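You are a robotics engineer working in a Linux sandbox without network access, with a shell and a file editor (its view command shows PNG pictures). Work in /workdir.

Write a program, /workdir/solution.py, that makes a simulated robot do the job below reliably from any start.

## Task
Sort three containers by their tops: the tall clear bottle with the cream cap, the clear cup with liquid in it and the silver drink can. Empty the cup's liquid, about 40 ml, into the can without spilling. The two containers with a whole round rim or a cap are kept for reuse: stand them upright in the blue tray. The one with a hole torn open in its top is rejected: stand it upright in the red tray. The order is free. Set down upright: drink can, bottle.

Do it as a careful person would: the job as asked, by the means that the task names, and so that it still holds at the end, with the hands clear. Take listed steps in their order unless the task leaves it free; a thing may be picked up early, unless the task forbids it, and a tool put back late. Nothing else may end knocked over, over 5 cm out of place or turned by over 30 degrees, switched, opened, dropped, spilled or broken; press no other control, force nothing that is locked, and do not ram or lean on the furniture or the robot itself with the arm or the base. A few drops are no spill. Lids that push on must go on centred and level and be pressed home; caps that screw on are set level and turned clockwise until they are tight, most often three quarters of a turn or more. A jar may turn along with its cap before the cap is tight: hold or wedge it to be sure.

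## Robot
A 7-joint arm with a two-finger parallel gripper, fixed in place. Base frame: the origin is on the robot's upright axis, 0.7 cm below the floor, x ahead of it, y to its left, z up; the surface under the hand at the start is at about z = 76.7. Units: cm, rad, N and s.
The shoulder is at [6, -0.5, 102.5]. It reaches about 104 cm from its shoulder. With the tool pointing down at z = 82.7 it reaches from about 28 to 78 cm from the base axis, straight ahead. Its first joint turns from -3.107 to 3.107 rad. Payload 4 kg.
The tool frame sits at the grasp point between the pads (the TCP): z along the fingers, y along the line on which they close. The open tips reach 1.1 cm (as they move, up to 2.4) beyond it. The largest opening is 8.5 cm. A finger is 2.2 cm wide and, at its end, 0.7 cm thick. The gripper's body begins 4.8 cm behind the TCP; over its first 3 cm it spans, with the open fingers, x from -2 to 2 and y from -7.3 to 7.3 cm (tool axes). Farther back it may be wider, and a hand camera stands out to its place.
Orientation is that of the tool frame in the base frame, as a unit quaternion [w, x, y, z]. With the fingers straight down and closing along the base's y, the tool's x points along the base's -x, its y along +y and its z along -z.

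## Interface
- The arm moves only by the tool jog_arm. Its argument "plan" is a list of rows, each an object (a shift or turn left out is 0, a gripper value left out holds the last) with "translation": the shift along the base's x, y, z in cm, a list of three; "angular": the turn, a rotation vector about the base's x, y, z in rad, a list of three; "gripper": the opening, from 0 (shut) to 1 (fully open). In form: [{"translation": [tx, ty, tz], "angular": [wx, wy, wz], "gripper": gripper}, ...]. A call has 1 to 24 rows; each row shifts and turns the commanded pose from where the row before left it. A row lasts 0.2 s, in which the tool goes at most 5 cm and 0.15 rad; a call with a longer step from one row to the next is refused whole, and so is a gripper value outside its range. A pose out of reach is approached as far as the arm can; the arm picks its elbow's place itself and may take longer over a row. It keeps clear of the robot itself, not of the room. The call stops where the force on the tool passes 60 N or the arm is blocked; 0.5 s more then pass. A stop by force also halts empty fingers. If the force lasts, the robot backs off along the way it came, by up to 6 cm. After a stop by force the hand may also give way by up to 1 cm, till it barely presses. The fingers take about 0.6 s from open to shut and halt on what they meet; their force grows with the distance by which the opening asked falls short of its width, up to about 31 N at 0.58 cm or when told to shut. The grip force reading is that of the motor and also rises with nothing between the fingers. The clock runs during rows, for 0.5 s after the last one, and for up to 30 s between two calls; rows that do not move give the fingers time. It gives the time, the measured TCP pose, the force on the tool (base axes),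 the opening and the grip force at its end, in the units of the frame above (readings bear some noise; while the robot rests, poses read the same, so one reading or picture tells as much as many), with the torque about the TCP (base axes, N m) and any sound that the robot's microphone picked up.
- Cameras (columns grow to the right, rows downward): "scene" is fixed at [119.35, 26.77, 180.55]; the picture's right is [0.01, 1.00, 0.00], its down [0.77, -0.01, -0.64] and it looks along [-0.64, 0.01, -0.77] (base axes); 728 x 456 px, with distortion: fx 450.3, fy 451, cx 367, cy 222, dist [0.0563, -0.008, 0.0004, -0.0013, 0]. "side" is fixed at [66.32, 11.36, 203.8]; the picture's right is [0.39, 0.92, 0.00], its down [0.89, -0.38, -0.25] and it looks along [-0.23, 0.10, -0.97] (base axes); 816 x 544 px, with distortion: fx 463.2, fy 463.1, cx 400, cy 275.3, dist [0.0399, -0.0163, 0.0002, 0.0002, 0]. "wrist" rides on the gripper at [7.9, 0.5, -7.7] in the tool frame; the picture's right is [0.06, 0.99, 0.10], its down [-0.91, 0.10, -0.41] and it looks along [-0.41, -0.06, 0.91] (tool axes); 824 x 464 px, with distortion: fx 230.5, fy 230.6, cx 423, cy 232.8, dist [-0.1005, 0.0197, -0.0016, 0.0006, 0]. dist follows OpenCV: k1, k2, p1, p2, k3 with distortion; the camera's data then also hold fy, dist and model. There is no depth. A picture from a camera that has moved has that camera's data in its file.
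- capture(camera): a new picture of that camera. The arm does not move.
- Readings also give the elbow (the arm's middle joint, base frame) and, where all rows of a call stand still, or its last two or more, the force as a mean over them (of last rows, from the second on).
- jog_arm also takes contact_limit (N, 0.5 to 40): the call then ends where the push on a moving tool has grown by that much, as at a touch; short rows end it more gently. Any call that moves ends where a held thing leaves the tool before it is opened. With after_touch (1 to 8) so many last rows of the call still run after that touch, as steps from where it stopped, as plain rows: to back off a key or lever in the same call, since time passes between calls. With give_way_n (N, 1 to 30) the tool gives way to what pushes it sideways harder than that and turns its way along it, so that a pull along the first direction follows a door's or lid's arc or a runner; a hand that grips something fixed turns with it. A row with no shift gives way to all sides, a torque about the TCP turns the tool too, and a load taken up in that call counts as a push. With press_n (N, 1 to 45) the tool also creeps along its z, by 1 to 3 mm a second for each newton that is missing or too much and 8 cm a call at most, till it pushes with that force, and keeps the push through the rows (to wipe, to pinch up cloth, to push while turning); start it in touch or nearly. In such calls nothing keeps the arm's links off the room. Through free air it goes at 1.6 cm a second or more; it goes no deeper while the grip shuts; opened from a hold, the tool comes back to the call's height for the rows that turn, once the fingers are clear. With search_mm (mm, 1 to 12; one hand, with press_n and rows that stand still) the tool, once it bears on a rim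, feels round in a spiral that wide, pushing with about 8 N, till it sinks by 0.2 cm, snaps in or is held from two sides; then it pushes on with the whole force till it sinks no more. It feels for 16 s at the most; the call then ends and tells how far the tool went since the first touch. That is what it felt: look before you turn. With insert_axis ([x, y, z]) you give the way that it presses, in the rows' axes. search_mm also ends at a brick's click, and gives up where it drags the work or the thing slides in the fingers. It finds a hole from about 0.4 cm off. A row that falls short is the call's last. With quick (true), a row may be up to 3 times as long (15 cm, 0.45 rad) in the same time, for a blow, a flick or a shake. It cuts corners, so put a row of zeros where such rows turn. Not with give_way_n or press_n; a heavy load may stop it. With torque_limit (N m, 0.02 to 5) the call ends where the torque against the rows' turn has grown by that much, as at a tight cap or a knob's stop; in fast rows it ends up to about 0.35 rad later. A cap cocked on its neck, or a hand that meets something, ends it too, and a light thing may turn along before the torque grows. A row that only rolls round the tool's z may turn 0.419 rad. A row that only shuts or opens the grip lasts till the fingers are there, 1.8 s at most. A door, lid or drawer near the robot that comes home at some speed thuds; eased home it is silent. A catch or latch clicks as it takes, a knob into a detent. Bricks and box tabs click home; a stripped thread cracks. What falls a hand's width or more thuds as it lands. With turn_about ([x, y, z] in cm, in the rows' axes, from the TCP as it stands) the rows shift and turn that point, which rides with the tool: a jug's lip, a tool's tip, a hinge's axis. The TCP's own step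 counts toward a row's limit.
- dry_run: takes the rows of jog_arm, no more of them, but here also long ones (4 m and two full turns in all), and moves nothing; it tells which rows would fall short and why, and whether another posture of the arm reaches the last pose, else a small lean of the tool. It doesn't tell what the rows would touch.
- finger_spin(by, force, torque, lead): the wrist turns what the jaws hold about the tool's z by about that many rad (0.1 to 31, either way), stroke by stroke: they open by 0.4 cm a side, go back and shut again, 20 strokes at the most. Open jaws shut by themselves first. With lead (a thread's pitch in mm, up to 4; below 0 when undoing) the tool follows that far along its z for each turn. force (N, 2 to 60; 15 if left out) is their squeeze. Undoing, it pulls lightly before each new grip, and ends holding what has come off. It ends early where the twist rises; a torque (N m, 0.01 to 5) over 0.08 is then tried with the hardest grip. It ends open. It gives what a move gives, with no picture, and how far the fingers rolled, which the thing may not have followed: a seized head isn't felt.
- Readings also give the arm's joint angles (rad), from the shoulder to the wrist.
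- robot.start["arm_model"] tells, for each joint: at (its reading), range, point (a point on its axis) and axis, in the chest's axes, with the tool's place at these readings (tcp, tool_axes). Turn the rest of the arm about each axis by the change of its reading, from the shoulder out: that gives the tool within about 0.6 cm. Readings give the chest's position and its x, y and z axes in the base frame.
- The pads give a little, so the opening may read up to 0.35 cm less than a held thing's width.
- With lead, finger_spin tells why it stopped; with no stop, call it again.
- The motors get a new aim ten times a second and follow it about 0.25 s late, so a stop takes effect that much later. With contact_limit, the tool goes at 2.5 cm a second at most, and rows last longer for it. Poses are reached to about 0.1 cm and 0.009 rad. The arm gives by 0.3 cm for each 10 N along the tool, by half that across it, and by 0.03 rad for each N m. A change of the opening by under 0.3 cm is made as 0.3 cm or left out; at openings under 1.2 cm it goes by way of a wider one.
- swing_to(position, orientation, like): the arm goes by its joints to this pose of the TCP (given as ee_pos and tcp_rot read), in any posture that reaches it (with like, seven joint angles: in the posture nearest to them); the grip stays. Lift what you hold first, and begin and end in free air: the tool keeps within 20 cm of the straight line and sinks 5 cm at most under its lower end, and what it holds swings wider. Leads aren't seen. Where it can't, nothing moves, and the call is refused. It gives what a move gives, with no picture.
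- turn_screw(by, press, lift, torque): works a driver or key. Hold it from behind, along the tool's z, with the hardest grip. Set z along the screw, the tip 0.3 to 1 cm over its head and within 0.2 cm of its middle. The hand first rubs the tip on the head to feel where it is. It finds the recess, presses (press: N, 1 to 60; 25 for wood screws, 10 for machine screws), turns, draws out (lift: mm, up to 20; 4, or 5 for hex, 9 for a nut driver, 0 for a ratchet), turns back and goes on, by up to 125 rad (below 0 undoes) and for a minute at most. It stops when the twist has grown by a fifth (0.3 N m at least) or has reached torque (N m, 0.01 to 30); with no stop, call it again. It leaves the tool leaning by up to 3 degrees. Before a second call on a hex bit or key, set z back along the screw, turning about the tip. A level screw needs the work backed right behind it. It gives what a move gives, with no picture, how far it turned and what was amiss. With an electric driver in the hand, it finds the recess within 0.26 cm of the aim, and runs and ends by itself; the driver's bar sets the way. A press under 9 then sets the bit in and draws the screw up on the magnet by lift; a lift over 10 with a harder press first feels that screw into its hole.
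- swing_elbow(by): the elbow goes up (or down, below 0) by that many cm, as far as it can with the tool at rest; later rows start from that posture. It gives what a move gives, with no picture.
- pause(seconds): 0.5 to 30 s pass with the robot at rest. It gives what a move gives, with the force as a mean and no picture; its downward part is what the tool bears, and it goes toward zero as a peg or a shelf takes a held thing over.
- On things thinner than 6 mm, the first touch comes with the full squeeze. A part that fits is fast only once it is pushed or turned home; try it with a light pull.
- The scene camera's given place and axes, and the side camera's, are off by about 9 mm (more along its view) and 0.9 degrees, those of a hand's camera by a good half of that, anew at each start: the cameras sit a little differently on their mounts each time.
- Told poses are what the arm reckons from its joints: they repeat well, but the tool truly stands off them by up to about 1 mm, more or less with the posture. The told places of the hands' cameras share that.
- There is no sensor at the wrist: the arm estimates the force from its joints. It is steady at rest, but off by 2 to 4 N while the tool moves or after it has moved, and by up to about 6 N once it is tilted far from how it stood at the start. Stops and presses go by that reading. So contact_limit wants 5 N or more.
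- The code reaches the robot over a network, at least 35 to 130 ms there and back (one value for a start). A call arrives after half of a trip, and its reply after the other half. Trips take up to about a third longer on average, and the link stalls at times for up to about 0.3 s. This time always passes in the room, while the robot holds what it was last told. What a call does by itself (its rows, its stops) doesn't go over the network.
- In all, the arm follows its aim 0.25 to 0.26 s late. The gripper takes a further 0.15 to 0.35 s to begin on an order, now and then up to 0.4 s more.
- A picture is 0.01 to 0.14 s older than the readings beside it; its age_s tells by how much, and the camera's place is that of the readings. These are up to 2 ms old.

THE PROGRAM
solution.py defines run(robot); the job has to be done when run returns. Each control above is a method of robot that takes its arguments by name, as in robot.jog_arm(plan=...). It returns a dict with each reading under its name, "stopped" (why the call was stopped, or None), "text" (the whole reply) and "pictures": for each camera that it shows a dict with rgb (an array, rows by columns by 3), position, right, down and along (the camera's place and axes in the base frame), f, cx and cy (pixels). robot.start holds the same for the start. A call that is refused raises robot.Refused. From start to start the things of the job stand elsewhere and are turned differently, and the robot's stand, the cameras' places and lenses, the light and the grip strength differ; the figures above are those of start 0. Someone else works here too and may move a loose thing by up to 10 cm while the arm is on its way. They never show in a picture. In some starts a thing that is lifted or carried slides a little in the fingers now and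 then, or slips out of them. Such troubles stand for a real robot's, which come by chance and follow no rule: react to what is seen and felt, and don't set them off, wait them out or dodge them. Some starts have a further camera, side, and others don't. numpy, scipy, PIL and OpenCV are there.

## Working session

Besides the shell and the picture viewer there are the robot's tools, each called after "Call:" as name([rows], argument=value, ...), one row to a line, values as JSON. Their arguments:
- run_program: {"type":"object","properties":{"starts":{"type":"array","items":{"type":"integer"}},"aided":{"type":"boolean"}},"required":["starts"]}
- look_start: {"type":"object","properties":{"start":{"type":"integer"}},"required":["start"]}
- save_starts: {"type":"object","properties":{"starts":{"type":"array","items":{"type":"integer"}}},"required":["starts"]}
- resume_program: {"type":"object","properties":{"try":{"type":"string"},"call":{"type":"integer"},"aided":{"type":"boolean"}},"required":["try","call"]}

Start 0 reads:
t: 0.0
ee_pos: [37.1, -6.42, 119.61]
tcp_rot: [0.001, 0.0, 1.0, 0.001]
force: [0.0, 0.0, 0.0]
torque: [0.0, 0.0, 0.0]
grip_width: 8.51
grip_force: 0.1
joint angles: [0.007, 0.014, 0.223, 1.365, -0.005, 1.761, -2.927]
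elbow: [6.7, -0.51, 144.49]
chest position: [0.0, 0.02, 102.49]
chest axes: [[1.0, 0.0, 0.0], [0.0, 1.0, 0.0], [0.0, 0.0, 1.0]]
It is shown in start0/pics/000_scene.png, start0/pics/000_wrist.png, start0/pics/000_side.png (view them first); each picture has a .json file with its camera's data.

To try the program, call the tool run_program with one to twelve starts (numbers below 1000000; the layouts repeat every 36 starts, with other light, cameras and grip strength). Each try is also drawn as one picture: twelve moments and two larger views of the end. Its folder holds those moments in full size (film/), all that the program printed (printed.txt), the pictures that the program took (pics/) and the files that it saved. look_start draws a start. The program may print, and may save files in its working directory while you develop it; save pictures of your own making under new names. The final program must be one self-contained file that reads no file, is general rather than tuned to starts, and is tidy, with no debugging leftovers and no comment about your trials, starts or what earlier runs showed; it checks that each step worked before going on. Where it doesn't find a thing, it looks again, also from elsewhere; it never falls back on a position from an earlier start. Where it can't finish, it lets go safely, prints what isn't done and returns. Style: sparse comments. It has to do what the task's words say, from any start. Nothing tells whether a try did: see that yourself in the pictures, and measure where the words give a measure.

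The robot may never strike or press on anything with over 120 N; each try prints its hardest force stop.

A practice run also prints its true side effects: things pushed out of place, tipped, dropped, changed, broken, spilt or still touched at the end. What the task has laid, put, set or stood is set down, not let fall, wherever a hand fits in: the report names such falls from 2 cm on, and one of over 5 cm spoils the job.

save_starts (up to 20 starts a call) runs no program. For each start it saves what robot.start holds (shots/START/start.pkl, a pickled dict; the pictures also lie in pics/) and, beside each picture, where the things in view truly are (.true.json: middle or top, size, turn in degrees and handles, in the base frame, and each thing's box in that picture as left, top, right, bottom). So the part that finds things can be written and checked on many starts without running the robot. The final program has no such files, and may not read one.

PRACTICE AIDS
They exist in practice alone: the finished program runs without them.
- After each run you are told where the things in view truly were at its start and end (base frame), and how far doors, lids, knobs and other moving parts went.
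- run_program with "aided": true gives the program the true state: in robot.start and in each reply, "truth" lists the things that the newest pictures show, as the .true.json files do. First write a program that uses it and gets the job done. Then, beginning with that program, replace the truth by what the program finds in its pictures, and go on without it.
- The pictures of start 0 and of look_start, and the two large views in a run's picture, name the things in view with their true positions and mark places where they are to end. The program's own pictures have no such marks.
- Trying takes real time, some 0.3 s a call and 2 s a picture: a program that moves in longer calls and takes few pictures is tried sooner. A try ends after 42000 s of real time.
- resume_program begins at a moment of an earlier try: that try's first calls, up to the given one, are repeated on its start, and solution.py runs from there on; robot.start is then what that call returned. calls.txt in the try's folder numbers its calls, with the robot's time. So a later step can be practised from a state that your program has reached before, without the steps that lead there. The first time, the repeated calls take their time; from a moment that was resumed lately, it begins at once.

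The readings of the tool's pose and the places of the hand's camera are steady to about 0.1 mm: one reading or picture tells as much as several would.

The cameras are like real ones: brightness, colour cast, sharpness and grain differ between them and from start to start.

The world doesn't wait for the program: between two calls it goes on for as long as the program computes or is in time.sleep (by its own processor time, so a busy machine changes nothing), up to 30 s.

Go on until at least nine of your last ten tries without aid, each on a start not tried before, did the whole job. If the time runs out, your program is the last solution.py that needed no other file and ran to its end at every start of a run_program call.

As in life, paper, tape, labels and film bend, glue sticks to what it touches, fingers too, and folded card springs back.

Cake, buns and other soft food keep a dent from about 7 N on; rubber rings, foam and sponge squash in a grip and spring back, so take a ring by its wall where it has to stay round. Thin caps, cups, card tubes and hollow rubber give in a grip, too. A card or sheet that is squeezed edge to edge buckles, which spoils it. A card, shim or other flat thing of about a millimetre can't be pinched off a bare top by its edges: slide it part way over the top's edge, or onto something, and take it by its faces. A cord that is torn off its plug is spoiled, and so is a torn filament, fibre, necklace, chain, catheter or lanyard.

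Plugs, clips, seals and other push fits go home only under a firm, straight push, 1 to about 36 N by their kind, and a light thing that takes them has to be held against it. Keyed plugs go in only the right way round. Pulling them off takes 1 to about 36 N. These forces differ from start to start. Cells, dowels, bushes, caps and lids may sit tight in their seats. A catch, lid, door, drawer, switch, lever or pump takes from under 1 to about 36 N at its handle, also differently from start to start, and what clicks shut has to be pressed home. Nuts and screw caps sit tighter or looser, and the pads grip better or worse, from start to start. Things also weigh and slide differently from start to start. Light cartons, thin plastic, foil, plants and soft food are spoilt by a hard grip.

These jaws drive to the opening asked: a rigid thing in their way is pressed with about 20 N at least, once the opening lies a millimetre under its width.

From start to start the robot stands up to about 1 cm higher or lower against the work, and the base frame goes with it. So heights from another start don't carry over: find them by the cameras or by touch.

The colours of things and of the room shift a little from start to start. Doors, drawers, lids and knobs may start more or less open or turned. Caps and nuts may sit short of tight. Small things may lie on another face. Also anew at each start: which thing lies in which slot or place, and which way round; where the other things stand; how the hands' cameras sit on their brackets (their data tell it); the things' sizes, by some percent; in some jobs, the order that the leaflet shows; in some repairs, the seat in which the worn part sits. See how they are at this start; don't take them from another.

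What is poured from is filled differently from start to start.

```bash
cd /workdir && ls -laR . | head -50 && cat start0/pics/*.json && nproc && python3 -c "import cv2, scipy, numpy; print(cv2.__version__, scipy.__version__, numpy.__version__)"; pip list 2>/dev/null
```

```text
.:
total 16
drwxr-xr-x  4 agent agent 4096 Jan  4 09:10 .
drwxr-xr-x 22 root  root  4096 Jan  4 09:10 ..
drwxr-xr-x  2 agent agent 4096 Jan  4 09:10 pics
drwxr-xr-x  3 agent agent 4096 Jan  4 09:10 start0

./pics:
total 8
drwxr-xr-x 2 agent agent 4096 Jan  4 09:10 .
drwxr-xr-x 4 agent agent 4096 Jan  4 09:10 ..

./start0:
total 12
drwxr-xr-x 3 agent agent 4096 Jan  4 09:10 .
drwxr-xr-x 4 agent agent 4096 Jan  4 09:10 ..
drwxr-xr-x 2 agent agent 4096 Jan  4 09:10 pics

./start0/pics:
total 1560
drwxr-xr-x 2 agent agent   4096 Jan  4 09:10 .
drwxr-xr-x 3 agent agent   4096 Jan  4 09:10 ..
-rw-r--r-- 1 agent agent    272 Jan  1  1970 000_scene.json
-rw-r--r-- 1 agent agent 529736 Jan  1  1970 000_scene.png
-rw-r--r-- 1 agent agent    269 Jan  1  1970 000_side.json
-rw-r--r-- 1 agent agent 579386 Jan  1  1970 000_side.png
-rw-r--r-- 1 agent agent    276 Jan  1  1970 000_wrist.json
-rw-r--r-- 1 agent agent 460189 Jan  1  1970 000_wrist.png
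{"position": [119.35, 26.77, 180.55], "right": [0.0131, 0.9999, 0.0], "down": [0.7671, -0.01, -0.6415], "along": [-0.6414, 0.0084, -0.7672], "f": 450.3, "cx": 367.0, "cy": 222.0, "fy": 451.0, "dist": [0.0563, -0.008, 0.0004, -0.0013, 0], "model": "radial", "age_s": 0.049}{"position": [66.32, 11.36, 203.8], "right": [0.3949, 0.9187, 0.0], "down": [0.8888, -0.3821, -0.2533], "along": [-0.2327, 0.1, -0.9674], "f": 463.2, "cx": 400.0, "cy": 275.3, "fy": 463.1, "dist": [0.0399, -0.0163, 0.0002, 0.0002, 0], "model": "radial", "age_s": 0.047}{"position": [29.21, -5.9, 127.27], "right": [-0.0648, 0.9933, -0.0958], "down": [0.9076, 0.0986, 0.4081], "along": [0.4147, -0.0606, -0.9079], "f": 230.5, "cx": 423.0, "cy": 232.8, "fy": 230.6, "dist": [-0.1005, 0.0197, -0.0016, 0.0006, 0], "model": "radial", "age_s": 0.045}2
4.12.0 1.16.1 2.3.5
```

View /workdir/start0/pics/000_scene.png

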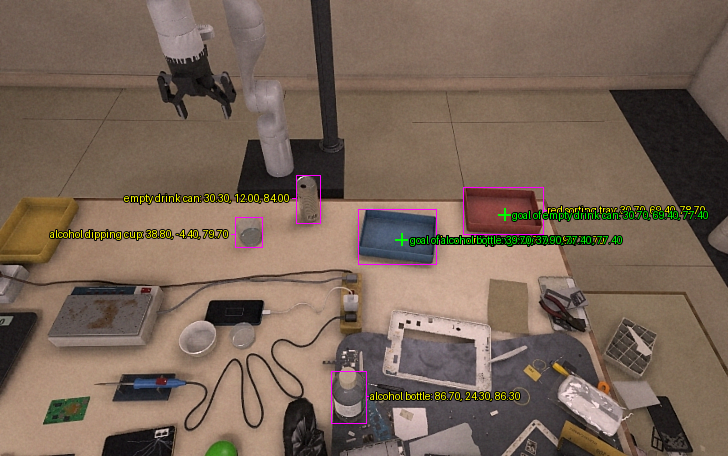

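View /workdir/start0/pics/000_wrist.png

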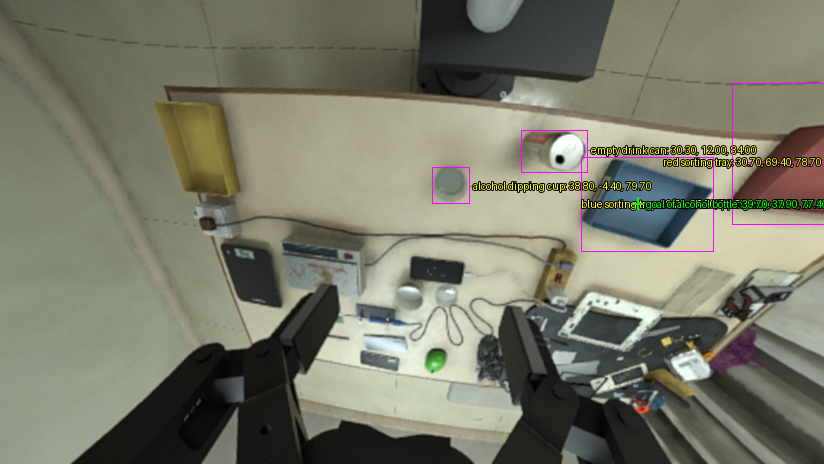

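View /workdir/start0/pics/000_side.png

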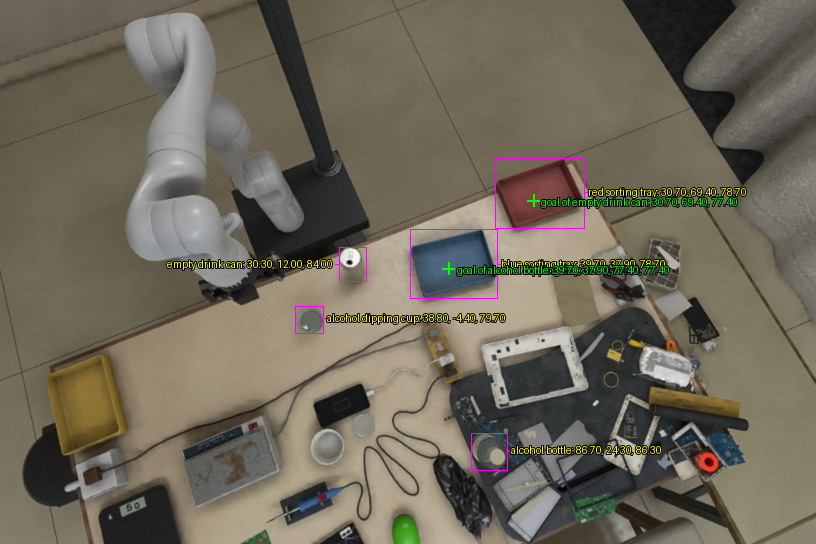

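Call:
save_starts(starts=[0,1,2,3,4,5,6,7,8,9,10,11,12,13,14,15,16,17,18,19])

```text
shots/0: start.pkl, pics/000_scene.true.json, pics/000_wrist.true.json, pics/000_side.true.json
shots/1: start.pkl, pics/000_scene.true.json, pics/000_wrist.true.json, pics/000_side.true.json
shots/2: start.pkl, pics/000_scene.true.json, pics/000_wrist.true.json, pics/000_side.true.json
shots/3: start.pkl, pics/000_scene.true.json, pics/000_wrist.true.json, pics/000_side.true.json
shots/4: start.pkl, pics/000_scene.true.json, pics/000_wrist.true.json, pics/000_side.true.json
shots/5: start.pkl, pics/000_scene.true.json, pics/000_wrist.true.json, pics/000_side.true.json
shots/6: start.pkl, pics/000_scene.true.json, pics/000_wrist.true.json, pics/000_side.true.json
shots/7: start.pkl, pics/000_scene.true.json, pics/000_wrist.true.json, pics/000_side.true.json
shots/8: start.pkl, pics/000_scene.true.json, pics/000_wrist.true.json, pics/000_side.true.json
shots/9: start.pkl, pics/000_scene.true.json, pics/000_wrist.true.json, pics/000_side.true.json
shots/10: start.pkl, pics/000_scene.true.json, pics/000_wrist.true.json, pics/000_side.true.json
shots/11: start.pkl, pics/000_scene.true.json, pics/000_wrist.true.json, pics/000_side.true.json
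shots/12: start.pkl, pics/000_scene.true.json, pics/000_wrist.true.json, pics/000_side.true.json
shots/13: start.pkl, pics/000_scene.true.json, pics/000_wrist.true.json, pics/000_side.true.json
shots/14: start.pkl, pics/000_scene.true.json, pics/000_wrist.true.json, pics/000_side.true.json
shots/15: start.pkl, pics/000_scene.true.json, pics/000_wrist.true.json, pics/000_side.true.json
shots/16: start.pkl, pics/000_scene.true.json, pics/000_wrist.true.json, pics/000_side.true.json
shots/17: start.pkl, pics/000_scene.true.json, pics/000_wrist.true.json, pics/000_side.true.json
shots/18: start.pkl, pics/000_scene.true.json, pics/000_wrist.true.json, pics/000_side.true.json
shots/19: start.pkl, pics/000_scene.true.json, pics/000_wrist.true.json, pics/000_side.true.json
```

```bash
cd /workdir; ls shots/0 shots/0/pics; cat shots/0/pics/000_scene.true.json; echo; python3 -c "
import pickle
s=pickle.load(open('shots/0/start.pkl','rb'))
for k,v in s.items():
    if k=='pictures':
        for c,p in v.items(): print(c,{a:(b if a!='rgb' else b.shape) for a,b in p.items()})
    else: print(k,repr(v))
"
```

```text
shots/0:
pics
start.pkl

shots/0/pics:
000_scene.json
000_scene.png
000_scene.true.json
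000_side.json
000_side.png
000_side.true.json
000_wrist.json
000_wrist.png
000_wrist.true.json
{"time_s": 0.0, "things": [{"name": "alcohol dipping cup", "centre": [38.8, -4.4, 79.7], "size": [7.0, 6.8, 6.0], "yaw": -113.0, "tilt": 0, "foot_top_z": [76.7, 82.7], "box": [235, 217, 262, 247]}, {"name": "empty drink can", "centre": [30.3, 12.0, 84.0], "size": [5.8, 5.7, 14.6], "yaw": 58.0, "tilt": 0, "foot_top_z": [76.7, 91.3], "box": [296, 175, 320, 223]}, {"name": "blue sorting tray", "centre": [39.7, 37.9, 78.7], "size": [14.5, 21.0, 4.0], "yaw": -9.0, "tilt": 0, "foot_top_z": [76.7, 80.7], "box": [358, 209, 436, 264]}, {"name": "red sorting tray", "centre": [30.7, 69.4, 78.7], "size": [14.5, 21.0, 4.0], "yaw": 176.0, "tilt": 0, "foot_top_z": [76.7, 80.7], "box": [463, 187, 543, 234]}, {"name": "alcohol bottle", "centre": [86.7, 24.3, 86.3], "size": [6.7, 6.7, 16.8], "yaw": -157.0, "tilt": 0, "foot_top_z": [77.9, 94.7], "box": [331, 371, 366, 423]}]}
stopped None
text 't: 0.0\nee_pos: [37.1, -6.42, 119.61]\ntcp_rot: [0.001, 0.0, 1.0, 0.001]\nforce: [0.0, 0.0, 0.0]\ntorque: [0.0, 0.0, 0.0]\ngrip_width: 8.51\ngrip_force: 0.1\njoint angles: [0.007, 0.014, 0.223, 1.365, -0.005, 1.761, -2.927]\nelbow: [6.7, -0.51, 144.49]\nchest position: [0.0, 0.02, 102.49]\nchest axes: [[1.0, 0.0, 0.0], [0.0, 1.0, 0.0], [0.0, 0.0, 1.0]]'
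t 0.0
ee_pos [37.1, -6.42, 119.61]
tcp_rot [0.001, 0.0, 1.0, 0.001]
force [0.0, 0.0, 0.0]
torque [0.0, 0.0, 0.0]
grip_width 8.51
grip_force 0.1
joint angles [0.007, 0.014, 0.223, 1.365, -0.005, 1.761, -2.927]
elbow [6.7, -0.51, 144.49]
chest position [0.0, 0.02, 102.49]
chest axes [[1.0, 0.0, 0.0], [0.0, 1.0, 0.0], [0.0, 0.0, 1.0]]
scene {'position': array([119.35,  26.77, 180.55]), 'right': array([0.0131, 0.9999, 0.    ]), 'down': array([ 0.7671, -0.01  , -0.6415]), 'along': array([-0.6414,  0.0084, -0.7672]), 'f': 450.3, 'cx': 367.0, 'cy': 222.0, 'fy': 451.0, 'dist': array([ 0.0563, -0.008 ,  0.0004, -0.0013,  0.    ]), 'model': 'radial', 'age_s': 0.049, 'rgb': (456, 728, 3)}
wrist {'position': array([ 29.21,  -5.9 , 127.27]), 'right': array([-0.0648,  0.9933, -0.0958]), 'down': array([0.9076, 0.0986, 0.4081]), 'along': array([ 0.4147, -0.0606, -0.9079]), 'f': 230.5, 'cx': 423.0, 'cy': 232.8, 'fy': 230.6, 'dist': array([-0.1005,  0.0197, -0.0016,  0.0006,  0.    ]), 'model': 'radial', 'age_s': 0.045, 'rgb': (464, 824, 3)}
side {'position': array([ 66.32,  11.36, 203.8 ]), 'right': array([0.3949, 0.9187, 0.    ]), 'down': array([ 0.8888, -0.3821, -0.2533]), 'along': array([-0.2327,  0.1   , -0.9674]), 'f': 463.2, 'cx': 400.0, 'cy': 275.3, 'fy': 463.1, 'dist': array([ 0.0399, -0.0163,  0.0002,  0.0002,  0.    ]), 'model': 'radial', 'age_s': 0.047, 'rgb': (544, 816, 3)}
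arm_model {'at': [0.00681, 0.01431, 0.22305, 1.36415, -0.00576, 1.76156, -2.92657], 'range': [[-3.05433, 3.05433], [-2.19911, 2.19911], [-3.05433, 3.05433], [0.03491, 2.53073], [-3.05433, 3.05433], [-2.04204, 2.04204], [-3.05433, 3.05433]], 'point': [[6.0, 0.0, -12.84], [6.0, -0.54, 0.0], [6.31, -1.17, 21.04], [6.75, -0.55, 42.07], [26.87, -4.3, 46.06], [37.03, -6.51, 48.09], [37.07, -6.46, 31.34]], 'axis': [[0.0, 0.0, 1.0], [-0.0068, 1.0, 0.0], [-0.0143, -0.0001, -0.9999], [0.2145, 0.9767, -0.0032], [-0.9588, 0.2099, -0.1916], [0.2134, 0.977, 0.0024], [-0.0025, -0.0019, 1.0]], 'slides': [False, False, False, False, False, False, False], 'tcp': [37.11, -6.43, 17.14], 'tool_axes': [[-1.0, 0.0001, -0.0025], [0.0, 1.0, 0.0019], [0.0025, 0.0019, -1.0]]}
```

Call:
save_starts(starts=[20,21,22,23,24,25,26,27,28,29,30,31,32,33,34,35,36,37,38,39])

```text
shots/20: start.pkl, pics/000_scene.true.json, pics/000_wrist.true.json, pics/000_side.true.json
shots/21: start.pkl, pics/000_scene.true.json, pics/000_wrist.true.json, pics/000_side.true.json
shots/22: start.pkl, pics/000_scene.true.json, pics/000_wrist.true.json, pics/000_side.true.json
shots/23: start.pkl, pics/000_scene.true.json, pics/000_wrist.true.json, pics/000_side.true.json
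shots/24: start.pkl, pics/000_scene.true.json, pics/000_wrist.true.json, pics/000_side.true.json
shots/25: start.pkl, pics/000_scene.true.json, pics/000_wrist.true.json, pics/000_side.true.json
shots/26: start.pkl, pics/000_scene.true.json, pics/000_wrist.true.json, pics/000_side.true.json
shots/27: start.pkl, pics/000_scene.true.json, pics/000_wrist.true.json, pics/000_side.true.json
shots/28: start.pkl, pics/000_scene.true.json, pics/000_wrist.true.json, pics/000_side.true.json
shots/29: start.pkl, pics/000_scene.true.json, pics/000_wrist.true.json, pics/000_side.true.json
shots/30: start.pkl, pics/000_scene.true.json, pics/000_wrist.true.json, pics/000_side.true.json
shots/31: start.pkl, pics/000_scene.true.json, pics/000_wrist.true.json, pics/000_side.true.json
shots/32: start.pkl, pics/000_scene.true.json, pics/000_wrist.true.json, pics/000_side.true.json
shots/33: start.pkl, pics/000_scene.true.json, pics/000_wrist.true.json, pics/000_side.true.json
shots/34: start.pkl, pics/000_scene.true.json, pics/000_wrist.true.json, pics/000_side.true.json
shots/35: start.pkl, pics/000_scene.true.json, pics/000_wrist.true.json, pics/000_side.true.json
shots/36: start.pkl, pics/000_scene.true.json, pics/000_wrist.true.json, pics/000_side.true.json
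shots/37: start.pkl, pics/000_scene.true.json, pics/000_wrist.true.json, pics/000_side.true.json
shots/38: start.pkl, pics/000_scene.true.json, pics/000_wrist.true.json, pics/000_side.true.json
shots/39: start.pkl, pics/000_scene.true.json, pics/000_wrist.true.json, pics/000_side.true.json
```

```bash
cd /workdir && cat > lst.py <<'E'
import pickle,json,sys,os
for i in sorted(map(int,os.listdir('shots'))):
    s=pickle.load(open(f'shots/{i}/start.pkl','rb'))
    T={}
    for c in s['pictures']:
        for t in json.load(open(f'shots/{i}/pics/000_{c}.true.json'))['things']: T[t['name']]=t
    print(i,s['ee_pos'],s['tcp_rot'],s['chest position'],[(c,list(map(float,p['position'])),p['rgb'].shape[:2],p['f']) for c,p in s['pictures'].items()])
    for n in sorted(T): t=T[n];print('    ',n,t['centre'],t['size'],t['yaw'],t['foot_top_z'],t['tilt'])
E
python3 lst.py
```

```text
0 [37.1, -6.42, 119.61] [0.001, 0.0, 1.0, 0.001] [0.0, 0.02, 102.49] [('scene', [119.35, 26.77, 180.55], (456, 728), 450.3), ('wrist', [29.21, -5.9, 127.27], (464, 824), 230.5), ('side', [66.32, 11.36, 203.8], (544, 816), 463.2)]
     alcohol bottle [86.7, 24.3, 86.3] [6.7, 6.7, 16.8] -157.0 [77.9, 94.7] 0
     alcohol dipping cup [38.8, -4.4, 79.7] [7.0, 6.8, 6.0] -113.0 [76.7, 82.7] 0
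     blue sorting tray [39.7, 37.9, 78.7] [14.5, 21.0, 4.0] -9.0 [76.7, 80.7] 0
     empty drink can [30.3, 12.0, 84.0] [5.8, 5.7, 14.6] 58.0 [76.7, 91.3] 0
     red sorting tray [30.7, 69.4, 78.7] [14.5, 21.0, 4.0] 176.0 [76.7, 80.7] 0
1 [18.03, 33.0, 112.49] [0.0, 0.0, 1.0, 0.0] [0.0, 0.01, 102.46] [('scene', [54.63, 101.34, 175.78], (456, 728), 470.4), ('wrist', [10.65, 32.52, 120.01], (464, 824), 231.7), ('side', [34.34, 29.56, 207.65], (544, 816), 504.0)]
     alcohol bottle [81.9, 17.2, 86.4] [6.7, 6.7, 16.8] -157.0 [78.0, 94.8] 0
     alcohol dipping cup [33.8, -10.6, 79.8] [7.0, 6.8, 6.0] -61.0 [76.8, 82.8] 0
     blue sorting tray [39.1, 28.9, 78.8] [14.5, 21.0, 4.0] 179.0 [76.8, 80.8] 0
     empty drink can [31.4, 10.3, 84.1] [5.8, 5.7, 14.6] -31.0 [76.8, 91.4] 0
     red sorting tray [27.2, 62.6, 78.8] [14.5, 21.0, 4.0] -125.0 [76.8, 80.8] 0
2 [37.66, -0.68, 118.34] [0.001, -0.001, 1.0, 0.0] [-0.0, 0.0, 102.47] [('scene', [100.7, 79.29, 159.17], (456, 728), 596.8), ('wrist', [29.56, -0.37, 126.23], (464, 824), 199.7), ('side', [74.99, 33.36, 233.0], (544, 816), 753.4)]
     alcohol bottle [85.5, 8.7, 86.5] [6.7, 6.7, 16.8] -162.0 [78.1, 94.9] 0
     alcohol dipping cup [34.5, -13.5, 79.9] [7.0, 6.8, 6.0] 73.0 [76.9, 82.9] 0
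     blue sorting tray [37.8, 21.2, 78.9] [14.5, 21.0, 4.0] -103.0 [76.9, 80.9] 0
     empty drink can [36.3, 7.8, 84.2] [5.8, 5.7, 14.6] 103.0 [76.9, 91.5] 0
     grey USB plug [62.0, 10.9, 84.1] [0.7, 1.5, 2.4] -6.0 [82.9, 85.3] 0
     grey heating plate plug [54.2, 11.7, 80.0] [1.8, 3.0, 3.4] -6.0 [78.3, 81.7] 0
     red sorting tray [41.6, 43.7, 78.9] [14.5, 21.0, 4.0] 5.0 [76.9, 80.9] 0Traceback (most recent call last):
  File "/workdir/lst.py", line 8, in <module>
    for n in sorted(T): t=T[n];print('    ',n,t['centre'],t['size'],t['yaw'],t['foot_top_z'],t['tilt'])
                                                          ~^^^^^^^^
KeyError: 'size'
```

```bash
cd /workdir && cat > lst.py <<'E'
import pickle,json,sys,os
N=['alcohol bottle','alcohol dipping cup','blue sorting tray','empty drink can','red sorting tray']
for i in sorted(map(int,os.listdir('shots'))):
    s=pickle.load(open(f'shots/{i}/start.pkl','rb'))
    T={}
    for c in s['pictures']:
        for t in json.load(open(f'shots/{i}/pics/000_{c}.true.json'))['things']: T[t['name']]=t
    print(i,s['ee_pos'],[(c,[round(x) for x in p['position']],round(p['f'])) for c,p in s['pictures'].items()])
    print('   ',' | '.join(f"{n.split()[-1] if 'tray' not in n else n[:3]} {T[n]['centre'][:2]} {T[n]['yaw']:.0f} z{T[n]['foot_top_z'][0]}" for n in N if n in T), [n for n in T if n not in N])
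    sz=[T[n]['size'] for n in N if n in T]
    if sz!=[[6.7, 6.7, 16.8],[7.0, 6.8, 6.0],[14.5, 21.0, 4.0],[5.8, 5.7, 14.6],[14.5, 21.0, 4.0]]: print('   ',sz)
E
python3 lst.py
```

```text
0 [37.1, -6.42, 119.61] [('scene', [119, 27, 181], 450), ('wrist', [29, -6, 127], 230), ('side', [66, 11, 204], 463)]
    bottle [86.7, 24.3] -157 z77.9 | cup [38.8, -4.4] -113 z76.7 | blu [39.7, 37.9] -9 z76.7 | can [30.3, 12.0] 58 z76.7 | red [30.7, 69.4] 176 z76.7 []
1 [18.03, 33.0, 112.49] [('scene', [55, 101, 176], 470), ('wrist', [11, 33, 120], 232), ('side', [34, 30, 208], 504)]
    bottle [81.9, 17.2] -157 z78.0 | cup [33.8, -10.6] -61 z76.8 | blu [39.1, 28.9] 179 z76.8 | can [31.4, 10.3] -31 z76.8 | red [27.2, 62.6] -125 z76.8 []
2 [37.66, -0.68, 118.34] [('scene', [101, 79, 159], 597), ('wrist', [30, 0, 126], 200), ('side', [75, 33, 233], 753)]
    bottle [85.5, 8.7] -162 z78.1 | cup [34.5, -13.5] 73 z76.9 | blu [37.8, 21.2] -103 z76.9 | can [36.3, 7.8] 103 z76.9 | red [41.6, 43.7] 5 z76.9 ['grey heating plate plug', 'grey USB plug', 'white charging lead']
3 [25.64, 27.56, 117.43] [('scene', [53, -38, 169], 532), ('wrist', [18, 28, 125], 261), ('side', [71, 29, 192], 498)]
    bottle [83.4, 15.2] -155 z77.4 | cup [41.6, 1.2] 148 z76.2 | blu [41.0, 29.6] 96 z76.2 | can [42.7, 9.9] 122 z76.2 | red [27.9, 50.7] 8 z76.2 []
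4 [35.56, -12.25, 117.65] [('scene', [-12, 79, 156], 411), ('wrist', [28, -12, 126], 198), ('side', [27, 40, 196], 417)]
    bottle [85.7, 18.6] -155 z77.3 | cup [40.0, -6.8] -45 z76.1 | blu [46.7, 29.8] 95 z76.1 | can [32.6, 13.2] -148 z76.1 | red [37.4, 56.7] -125 z76.1 []
5 [30.61, 21.84, 120.41] [('scene', [113, -24, 160], 514), ('wrist', [22, 22, 128], 217), ('side', [72, 0, 233], 624)]
    bottle [85.6, 18.5] -152 z77.4 | cup [40.1, -5.9] -31 z76.2 | blu [44.4, 30.5] 103 z76.2 | can [34.2, 9.8] 53 z76.2 | red [29.4, 60.5] -52 z76.2 []
6 [26.91, 26.28, 112.43] [('scene', [4, 115, 204], 557), ('wrist', [19, 27, 120], 253), ('side', [52, -2, 196], 587)]
    bottle [84.5, 20.6] -156 z77.9 | cup [41.1, 7.5] -104 z76.7 | blu [45.3, 41.7] -23 z76.7 | can [39.2, 19.3] 37 z76.7 | red [35.3, 70.2] 127 z76.7 ['grey heating plate plug', 'grey USB plug']
7 [44.13, -12.99, 113.45] [('scene', [32, 100, 173], 367), ('wrist', [36, -13, 121], 248), ('side', [25, 36, 206], 533)]
    bottle [83.9, 13.3] -159 z76.8 | cup [35.1, -18.7] -179 z75.6 | blu [36.8, 39.3] 10 z75.6 | can [26.9, -0.8] -108 z75.6 | red [33.2, 66.9] -99 z75.6 ['grey heating plate cord', 'blue test phone', 'brown power strip cord', 'white charging plug', 'white charging lead', 'heating plate switch', 'clear screw pot', 'white cleaning dish', 'grey USB plug', 'grey heating plate plug']
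8 [39.95, 22.87, 113.59] [('scene', [104, 67, 175], 539), ('wrist', [32, 23, 122], 268), ('side', [69, 21, 201], 409)]
    bottle [88.2, 14.1] -154 z76.6 | cup [32.0, -8.7] 6 z75.4 | blu [36.7, 22.9] 117 z75.4 | can [35.9, -0.7] 92 z75.4 | red [32.5, 48.6] -31 z75.4 ['grey heating plate plug', 'grey USB plug', 'power strip switch', 'white phone charger', 'yellow power strip']
9 [38.67, 24.87, 111.27] [('scene', [120, 12, 165], 442), ('wrist', [31, 24, 119], 199), ('side', [79, 8, 227], 588)]
    bottle [86.3, 20.1] -153 z76.7 | cup [40.9, 1.6] -39 z75.5 | blu [39.8, 25.8] 92 z75.5 | can [37.1, 9.5] 113 z75.5 | red [32.6, 54.6] -57 z75.5 ['grey heating plate plug', 'grey USB plug', 'power strip switch', 'white phone charger', 'yellow power strip', 'white charging lead', 'black iron plug']
10 [45.02, -9.33, 111.84] [('scene', [-12, 99, 154], 418), ('wrist', [37, -9, 119], 238), ('side', [81, 50, 195], 559)]
    bottle [83.1, 18.0] -155 z77.4 | cup [24.5, 4.7] 32 z76.2 | blu [27.7, 29.5] -136 z76.2 | can [37.4, 9.2] -1 z76.2 | red [32.1, 61.6] -173 z76.2 ['grey heating plate cord', 'blue test phone', 'white charging plug', 'white charging lead', 'brown power strip cord', 'clear screw pot', 'heating plate switch', 'grey USB plug', 'grey heating plate plug', 'white cleaning dish', 'white phone charger']
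11 [23.59, 29.27, 119.18] [('scene', [65, 106, 169], 494), ('wrist', [16, 29, 127], 243), ('side', [60, 53, 198], 616)]
    bottle [86.6, 26.3] -150 z77.3 | cup [42.8, 7.6] 2 z76.1 | blu [45.4, 36.7] -74 z76.1 | can [30.9, 16.4] 132 z76.1 | red [28.6, 61.9] -9 z76.1 []
12 [39.7, 14.67, 113.66] [('scene', [133, -12, 200], 618), ('wrist', [31, 15, 122], 266), ('side', [70, 27, 199], 492)]
    bottle [84.0, 19.0] -152 z77.1 | cup [35.1, -9.7] -67 z75.9 | blu [32.7, 24.0] -76 z75.9 | can [35.9, 6.6] 151 z75.9 | red [34.2, 51.6] 106 z75.9 ['grey heating plate plug', 'grey USB plug', 'power strip switch', 'white phone charger', 'white charging lead', 'yellow power strip', 'black iron plug']
13 [3.2, -37.49, 112.33] [('scene', [82, 4, 178], 408), ('wrist', [-5, -37, 120], 235), ('side', [48, -57, 201], 601)]
    bottle [21.7, -79.6] 119 z77.8 | cup [4.3, -22.6] -64 z76.6 | blu [28.0, -26.9] 176 z76.6 | can [9.0, -33.7] -81 z76.6 | red [60.0, -22.7] 13 z76.6 ['grey heating plate plug', 'grey USB plug', 'white charging lead', 'grey heating plate cord', 'power strip switch', 'white phone charger', 'white charging plug', 'yellow power strip', 'black iron plug', 'blue test phone']
14 [6.87, 37.0, 111.9] [('scene', [63, -35, 169], 538), ('wrist', [-1, 37, 120], 245), ('side', [70, 27, 200], 482)]
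    bottle [85.0, 22.4] -155 z77.4 | cup [34.0, 7.4] 43 z76.2 | blu [38.9, 37.6] 165 z76.2 | can [42.7, 19.4] 10 z76.2 | red [34.5, 70.4] -17 z76.2 []
15 [29.73, 23.07, 119.37] [('scene', [55, -37, 176], 508), ('wrist', [22, 23, 127], 228), ('side', [-3, 22, 226], 724)]
    bottle [84.7, 22.2] -154 z76.3 | cup [44.4, -3.7] -173 z75.1 | blu [39.3, 34.2] 111 z75.1 | can [26.8, 14.5] -76 z75.1 | red [30.2, 58.7] 137 z75.1 []
16 [37.56, 0.71, 115.04] [('scene', [109, -27, 160], 522), ('wrist', [29, 1, 123], 227), ('side', [72, 22, 201], 513)]
    bottle [81.5, 16.4] -153 z77.2 | cup [34.9, -6.0] 163 z76.0 | blu [36.6, 26.4] 173 z76.0 | can [36.2, 7.2] 109 z76.0 | red [30.4, 64.1] -71 z76.0 ['grey heating plate plug', 'grey USB plug', 'white charging lead', 'power strip switch', 'white phone charger', 'grey heating plate cord', 'yellow power strip', 'white charging plug', 'black iron plug']
17 [34.25, -15.6, 117.88] [('scene', [120, 3, 167], 457), ('wrist', [26, -16, 126], 271), ('side', [54, 27, 199], 684)]
    bottle [86.5, 1.0] -163 z77.1 | cup [41.6, -6.7] -164 z75.9 | blu [49.4, 19.0] -108 z75.9 | can [28.5, 4.5] 119 z75.9 | red [37.3, 44.4] 121 z75.9 []
18 [37.14, -6.19, 118.32] [('scene', [88, -43, 168], 541), ('wrist', [29, -7, 126], 306), ('side', [54, 29, 203], 496)]
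    bottle [86.2, 12.7] -160 z76.6 | cup [33.0, -8.3] 37 z75.4 | blu [40.1, 28.7] -115 z75.4 | can [27.5, 9.7] 157 z75.4 | red [33.0, 56.0] 125 z75.4 []
19 [35.77, 11.66, 117.82] [('scene', [87, -42, 164], 579), ('wrist', [28, 12, 126], 211), ('side', [67, 29, 199], 487)]
    bottle [86.2, 18.7] -153 z76.9 | cup [41.4, -7.0] -54 z75.7 | blu [32.5, 31.4] 97 z75.7 | can [39.7, 8.8] 161 z75.7 | red [31.2, 52.8] 54 z75.7 ['grey heating plate plug', 'grey USB plug']
20 [20.96, 36.31, 112.1] [('scene', [101, -19, 181], 447), ('wrist', [13, 37, 120], 241), ('side', [57, 41, 205], 594)]
    bottle [86.9, 15.2] -154 z77.6 | cup [33.8, -11.8] 99 z76.4 | blu [34.2, 20.3] -39 z76.4 | can [31.2, 1.5] 120 z76.4 | red [35.2, 58.9] -133 z76.4 []
21 [37.96, 25.92, 116.31] [('scene', [78, -63, 156], 572), ('wrist', [30, 26, 124], 213), ('side', [40, 41, 200], 493)]
    bottle [85.7, -1.5] -163 z76.6 | cup [29.9, -12.3] 137 z75.4 | blu [49.0, 21.3] -30 z75.4 | can [43.8, -6.0] -157 z75.4 | red [41.3, 49.3] -168 z75.4 []
22 [38.42, 20.41, 114.08] [('scene', [83, 148, 176], 606), ('wrist', [30, 20, 122], 203), ('side', [75, 35, 204], 488)]
    bottle [84.3, 25.7] -150 z77.4 | cup [31.4, -5.2] 116 z76.2 | blu [29.6, 18.4] -12 z76.2 | can [43.5, 2.1] -165 z76.2 | red [32.9, 67.2] 16 z76.2 ['grey heating plate plug', 'grey USB plug', 'power strip switch', 'white phone charger', 'white charging lead', 'yellow power strip', 'black iron plug']
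23 [30.74, 29.47, 113.61] [('scene', [105, 82, 167], 572), ('wrist', [23, 30, 121], 223), ('side', [42, 23, 198], 446)]
    bottle [90.5, 16.4] -158 z76.9 | cup [47.5, 0.6] -94 z75.7 | blu [37.1, 32.6] -146 z75.7 | can [39.2, 8.6] -102 z75.7 | red [38.3, 61.1] -179 z75.7 []
24 [41.8, -19.14, 116.11] [('scene', [-33, -102, 161], 527), ('wrist', [34, -19, 124], 238), ('side', [4, -80, 232], 674)]
    bottle [15.2, -83.8] 111 z76.7 | cup [2.4, -24.3] 149 z75.5 | blu [32.7, -30.6] -17 z75.5 | can [8.1, -35.5] -20 z75.5 | red [56.7, -38.5] 130 z75.5 []
25 [17.45, -33.29, 112.63] [('scene', [123, -9, 179], 562), ('wrist', [10, -33, 120], 265), ('side', [49, 11, 200], 373)]
    bottle [73.6, -52.7] 156 z78.1 | cup [20.5, -32.4] 67 z76.9 | blu [47.6, -10.0] 49 z76.9 | can [33.2, -24.8] 174 z76.9 | red [69.3, 16.6] -160 z76.9 ['grey heating plate cord', 'brown power strip cord']
26 [14.72, 34.62, 111.47] [('scene', [91, -11, 180], 426), ('wrist', [7, 35, 119], 242), ('side', [59, 67, 197], 596)]
    bottle [87.7, 20.7] -156 z76.9 | cup [44.9, 10.4] 6 z75.7 | blu [47.9, 34.8] -92 z75.7 | can [28.8, 16.0] -4 z75.7 | red [36.8, 63.1] -119 z75.7 []
27 [35.99, 10.98, 115.84] [('scene', [64, -57, 216], 612), ('wrist', [28, 11, 124], 254), ('side', [76, 29, 205], 462)]
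    bottle [89.5, 9.0] -162 z78.1 | cup [34.9, -9.6] 88 z76.9 | blu [49.8, 32.3] 64 z76.9 | can [44.8, -5.8] 22 z76.9 | red [41.3, 64.3] 86 z76.9 ['grey heating plate plug', 'power strip switch']
28 [24.15, 28.76, 121.01] [('scene', [54, -42, 165], 500), ('wrist', [17, 29, 129], 231), ('side', [21, 35, 200], 526)]
    bottle [88.1, 28.4] -151 z77.3 | cup [44.0, 2.9] 28 z76.1 | blu [38.0, 44.3] -138 z76.1 | can [44.3, 15.9] -119 z76.1 | red [33.7, 72.3] -57 z76.1 []
29 [40.03, 22.65, 115.21] [('scene', [-16, 59, 174], 444), ('wrist', [32, 22, 123], 273), ('side', [20, 52, 233], 547)]
    bottle [87.4, 23.2] -154 z77.4 | cup [46.0, -4.9] 119 z76.2 | blu [38.7, 39.0] 89 z76.2 | can [30.4, 4.7] -161 z76.2 | red [31.6, 60.7] -162 z76.2 ['grey heating plate plug', 'grey USB plug', 'power strip switch', 'white phone charger', 'white charging lead', 'yellow power strip', 'black iron plug']
30 [12.8, 35.32, 114.89] [('scene', [116, -14, 162], 513), ('wrist', [5, 36, 122], 245), ('side', [15, 48, 198], 508)]
    bottle [87.7, 27.8] -152 z76.2 | cup [36.3, 5.6] 69 z75.0 | blu [38.0, 50.3] -123 z75.0 | can [33.5, 13.0] -140 z75.0 | red [31.6, 76.4] -94 z75.0 []
31 [18.29, 32.87, 116.04] [('scene', [108, -58, 188], 612), ('wrist', [11, 33, 124], 214), ('side', [59, 5, 198], 458)]
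    bottle [86.2, 19.4] -155 z77.7 | cup [46.1, -3.1] -95 z76.5 | blu [35.6, 33.0] -142 z76.5 | can [40.4, 6.9] -3 z76.5 | red [34.1, 60.3] 71 z76.5 []
32 [37.14, -5.95, 119.46] [('scene', [-24, -51, 164], 495), ('wrist', [29, -6, 127], 230), ('side', [33, -57, 197], 488)]
    bottle [68.3, -59.8] 154 z77.1 | cup [16.6, -31.0] -111 z75.9 | blu [54.2, -20.3] -130 z75.9 | can [35.7, -28.0] 15 z75.9 | red [68.1, 5.7] 170 z75.9 []
33 [26.87, 26.33, 117.05] [('scene', [88, -46, 153], 581), ('wrist', [19, 27, 125], 279), ('side', [61, 24, 205], 401)]
    bottle [82.0, 24.0] -151 z76.8 | cup [27.5, -0.3] -142 z75.6 | blu [29.1, 31.7] 13 z75.6 | can [40.7, 6.2] -42 z75.6 | red [25.4, 69.1] 121 z75.6 ['grey heating plate plug']
34 [39.09, 24.23, 117.09] [('scene', [81, -53, 157], 554), ('wrist', [31, 24, 125], 278), ('side', [6, 40, 200], 629)]
    bottle [83.3, 26.6] -152 z77.1 | cup [31.8, -5.0] 173 z75.9 | blu [40.4, 46.9] 91 z75.9 | can [29.1, 12.5] -43 z75.9 | red [29.1, 71.8] -89 z75.9 ['grey heating plate plug', 'grey USB plug', 'white phone charger', 'power strip switch', 'white charging lead', 'yellow power strip', 'black iron plug']
35 [27.47, 25.68, 120.13] [('scene', [124, -4, 160], 484), ('wrist', [19, 26, 128], 198), ('side', [63, 29, 202], 494)]
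    bottle [83.8, 13.3] -159 z76.5 | cup [33.9, -0.5] 109 z75.3 | blu [39.1, 33.6] -82 z75.3 | can [25.8, 5.3] 151 z75.3 | red [39.1, 62.9] 86 z75.3 []
36 [20.56, 31.52, 112.4] [('scene', [90, -19, 185], 450), ('wrist', [13, 32, 120], 297), ('side', [81, 38, 202], 501)]
    bottle [86.7, 24.2] -157 z77.9 | cup [38.8, -4.4] -114 z76.7 | blu [39.7, 37.8] -9 z76.7 | can [30.3, 12.0] 58 z76.7 | red [30.7, 69.4] 176 z76.7 []
37 [37.23, 5.24, 115.05] [('scene', [73, 91, 181], 494), ('wrist', [29, 5, 123], 212), ('side', [69, 28, 206], 524)]
    bottle [81.9, 17.2] -157 z78.0 | cup [33.8, -10.6] -61 z76.8 | blu [39.1, 28.9] 179 z76.8 | can [31.4, 10.3] -31 z76.8 | red [27.2, 62.6] -125 z76.8 ['grey heating plate plug', 'grey USB plug', 'white charging lead', 'power strip switch', 'white phone charger', 'grey heating plate cord', 'yellow power strip', 'black iron plug', 'white charging plug']
38 [35.65, 11.92, 121.4] [('scene', [28, 84, 168], 481), ('wrist', [28, 12, 129], 198), ('side', [76, 5, 198], 496)]
    bottle [85.5, 8.7] -162 z78.1 | cup [34.5, -13.5] 73 z76.9 | blu [37.8, 21.2] -103 z76.9 | can [36.3, 7.8] 103 z76.9 | red [41.6, 43.7] 5 z76.9 ['grey heating plate plug']
39 [37.66, -0.55, 119.64] [('scene', [94, -25, 163], 473), ('wrist', [30, -1, 128], 173), ('side', [72, 44, 190], 588)]
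    bottle [83.4, 15.2] -155 z77.4 | cup [41.6, 1.2] 148 z76.2 | blu [41.0, 29.6] 96 z76.2 | can [42.7, 9.9] 122 z76.2 | red [27.9, 50.7] 8 z76.2 ['grey heating plate plug', 'grey USB plug']
```

```bash
cd /workdir && mkdir -p v && cat > mont.py <<'E'
import cv2,numpy as np,sys
def mont(files,out,cols=3,w=660,labels=None):
    ims=[]
    for i,f in enumerate(files):
        im=cv2.imread(f) if isinstance(f,str) else f
        im=cv2.resize(im,(w,int(im.shape[0]*w/im.shape[1])),interpolation=cv2.INTER_AREA if im.shape[1]>w else cv2.INTER_CUBIC)
        cv2.putText(im,str(labels[i]) if labels else (f if isinstance(f,str) else str(i)),(3,14),0,0.5,(0,255,255),1)
        ims.append(im)
    h=max(i.shape[0] for i in ims)
    ims=[np.pad(i,((0,h-i.shape[0]),(0,0),(0,0))) for i in ims]
    while len(ims)%cols: ims.append(np.zeros_like(ims[0]))
    cv2.imwrite(out,np.vstack([np.hstack(ims[i:i+cols]) for i in range(0,len(ims),cols)]))
if __name__=='__main__':
    mont(sys.argv[4:],sys.argv[1],int(sys.argv[2]),int(sys.argv[3]))
E
python3 mont.py v/a.png 3 660 shots/{1,2,3,4,8,13,24,25,32}/pics/000_scene.png; python3 mont.py v/b.png 3 660 shots/{1,2,3,4,8,13,24,25,32}/pics/000_wrist.png
```

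```text
(no output)
```

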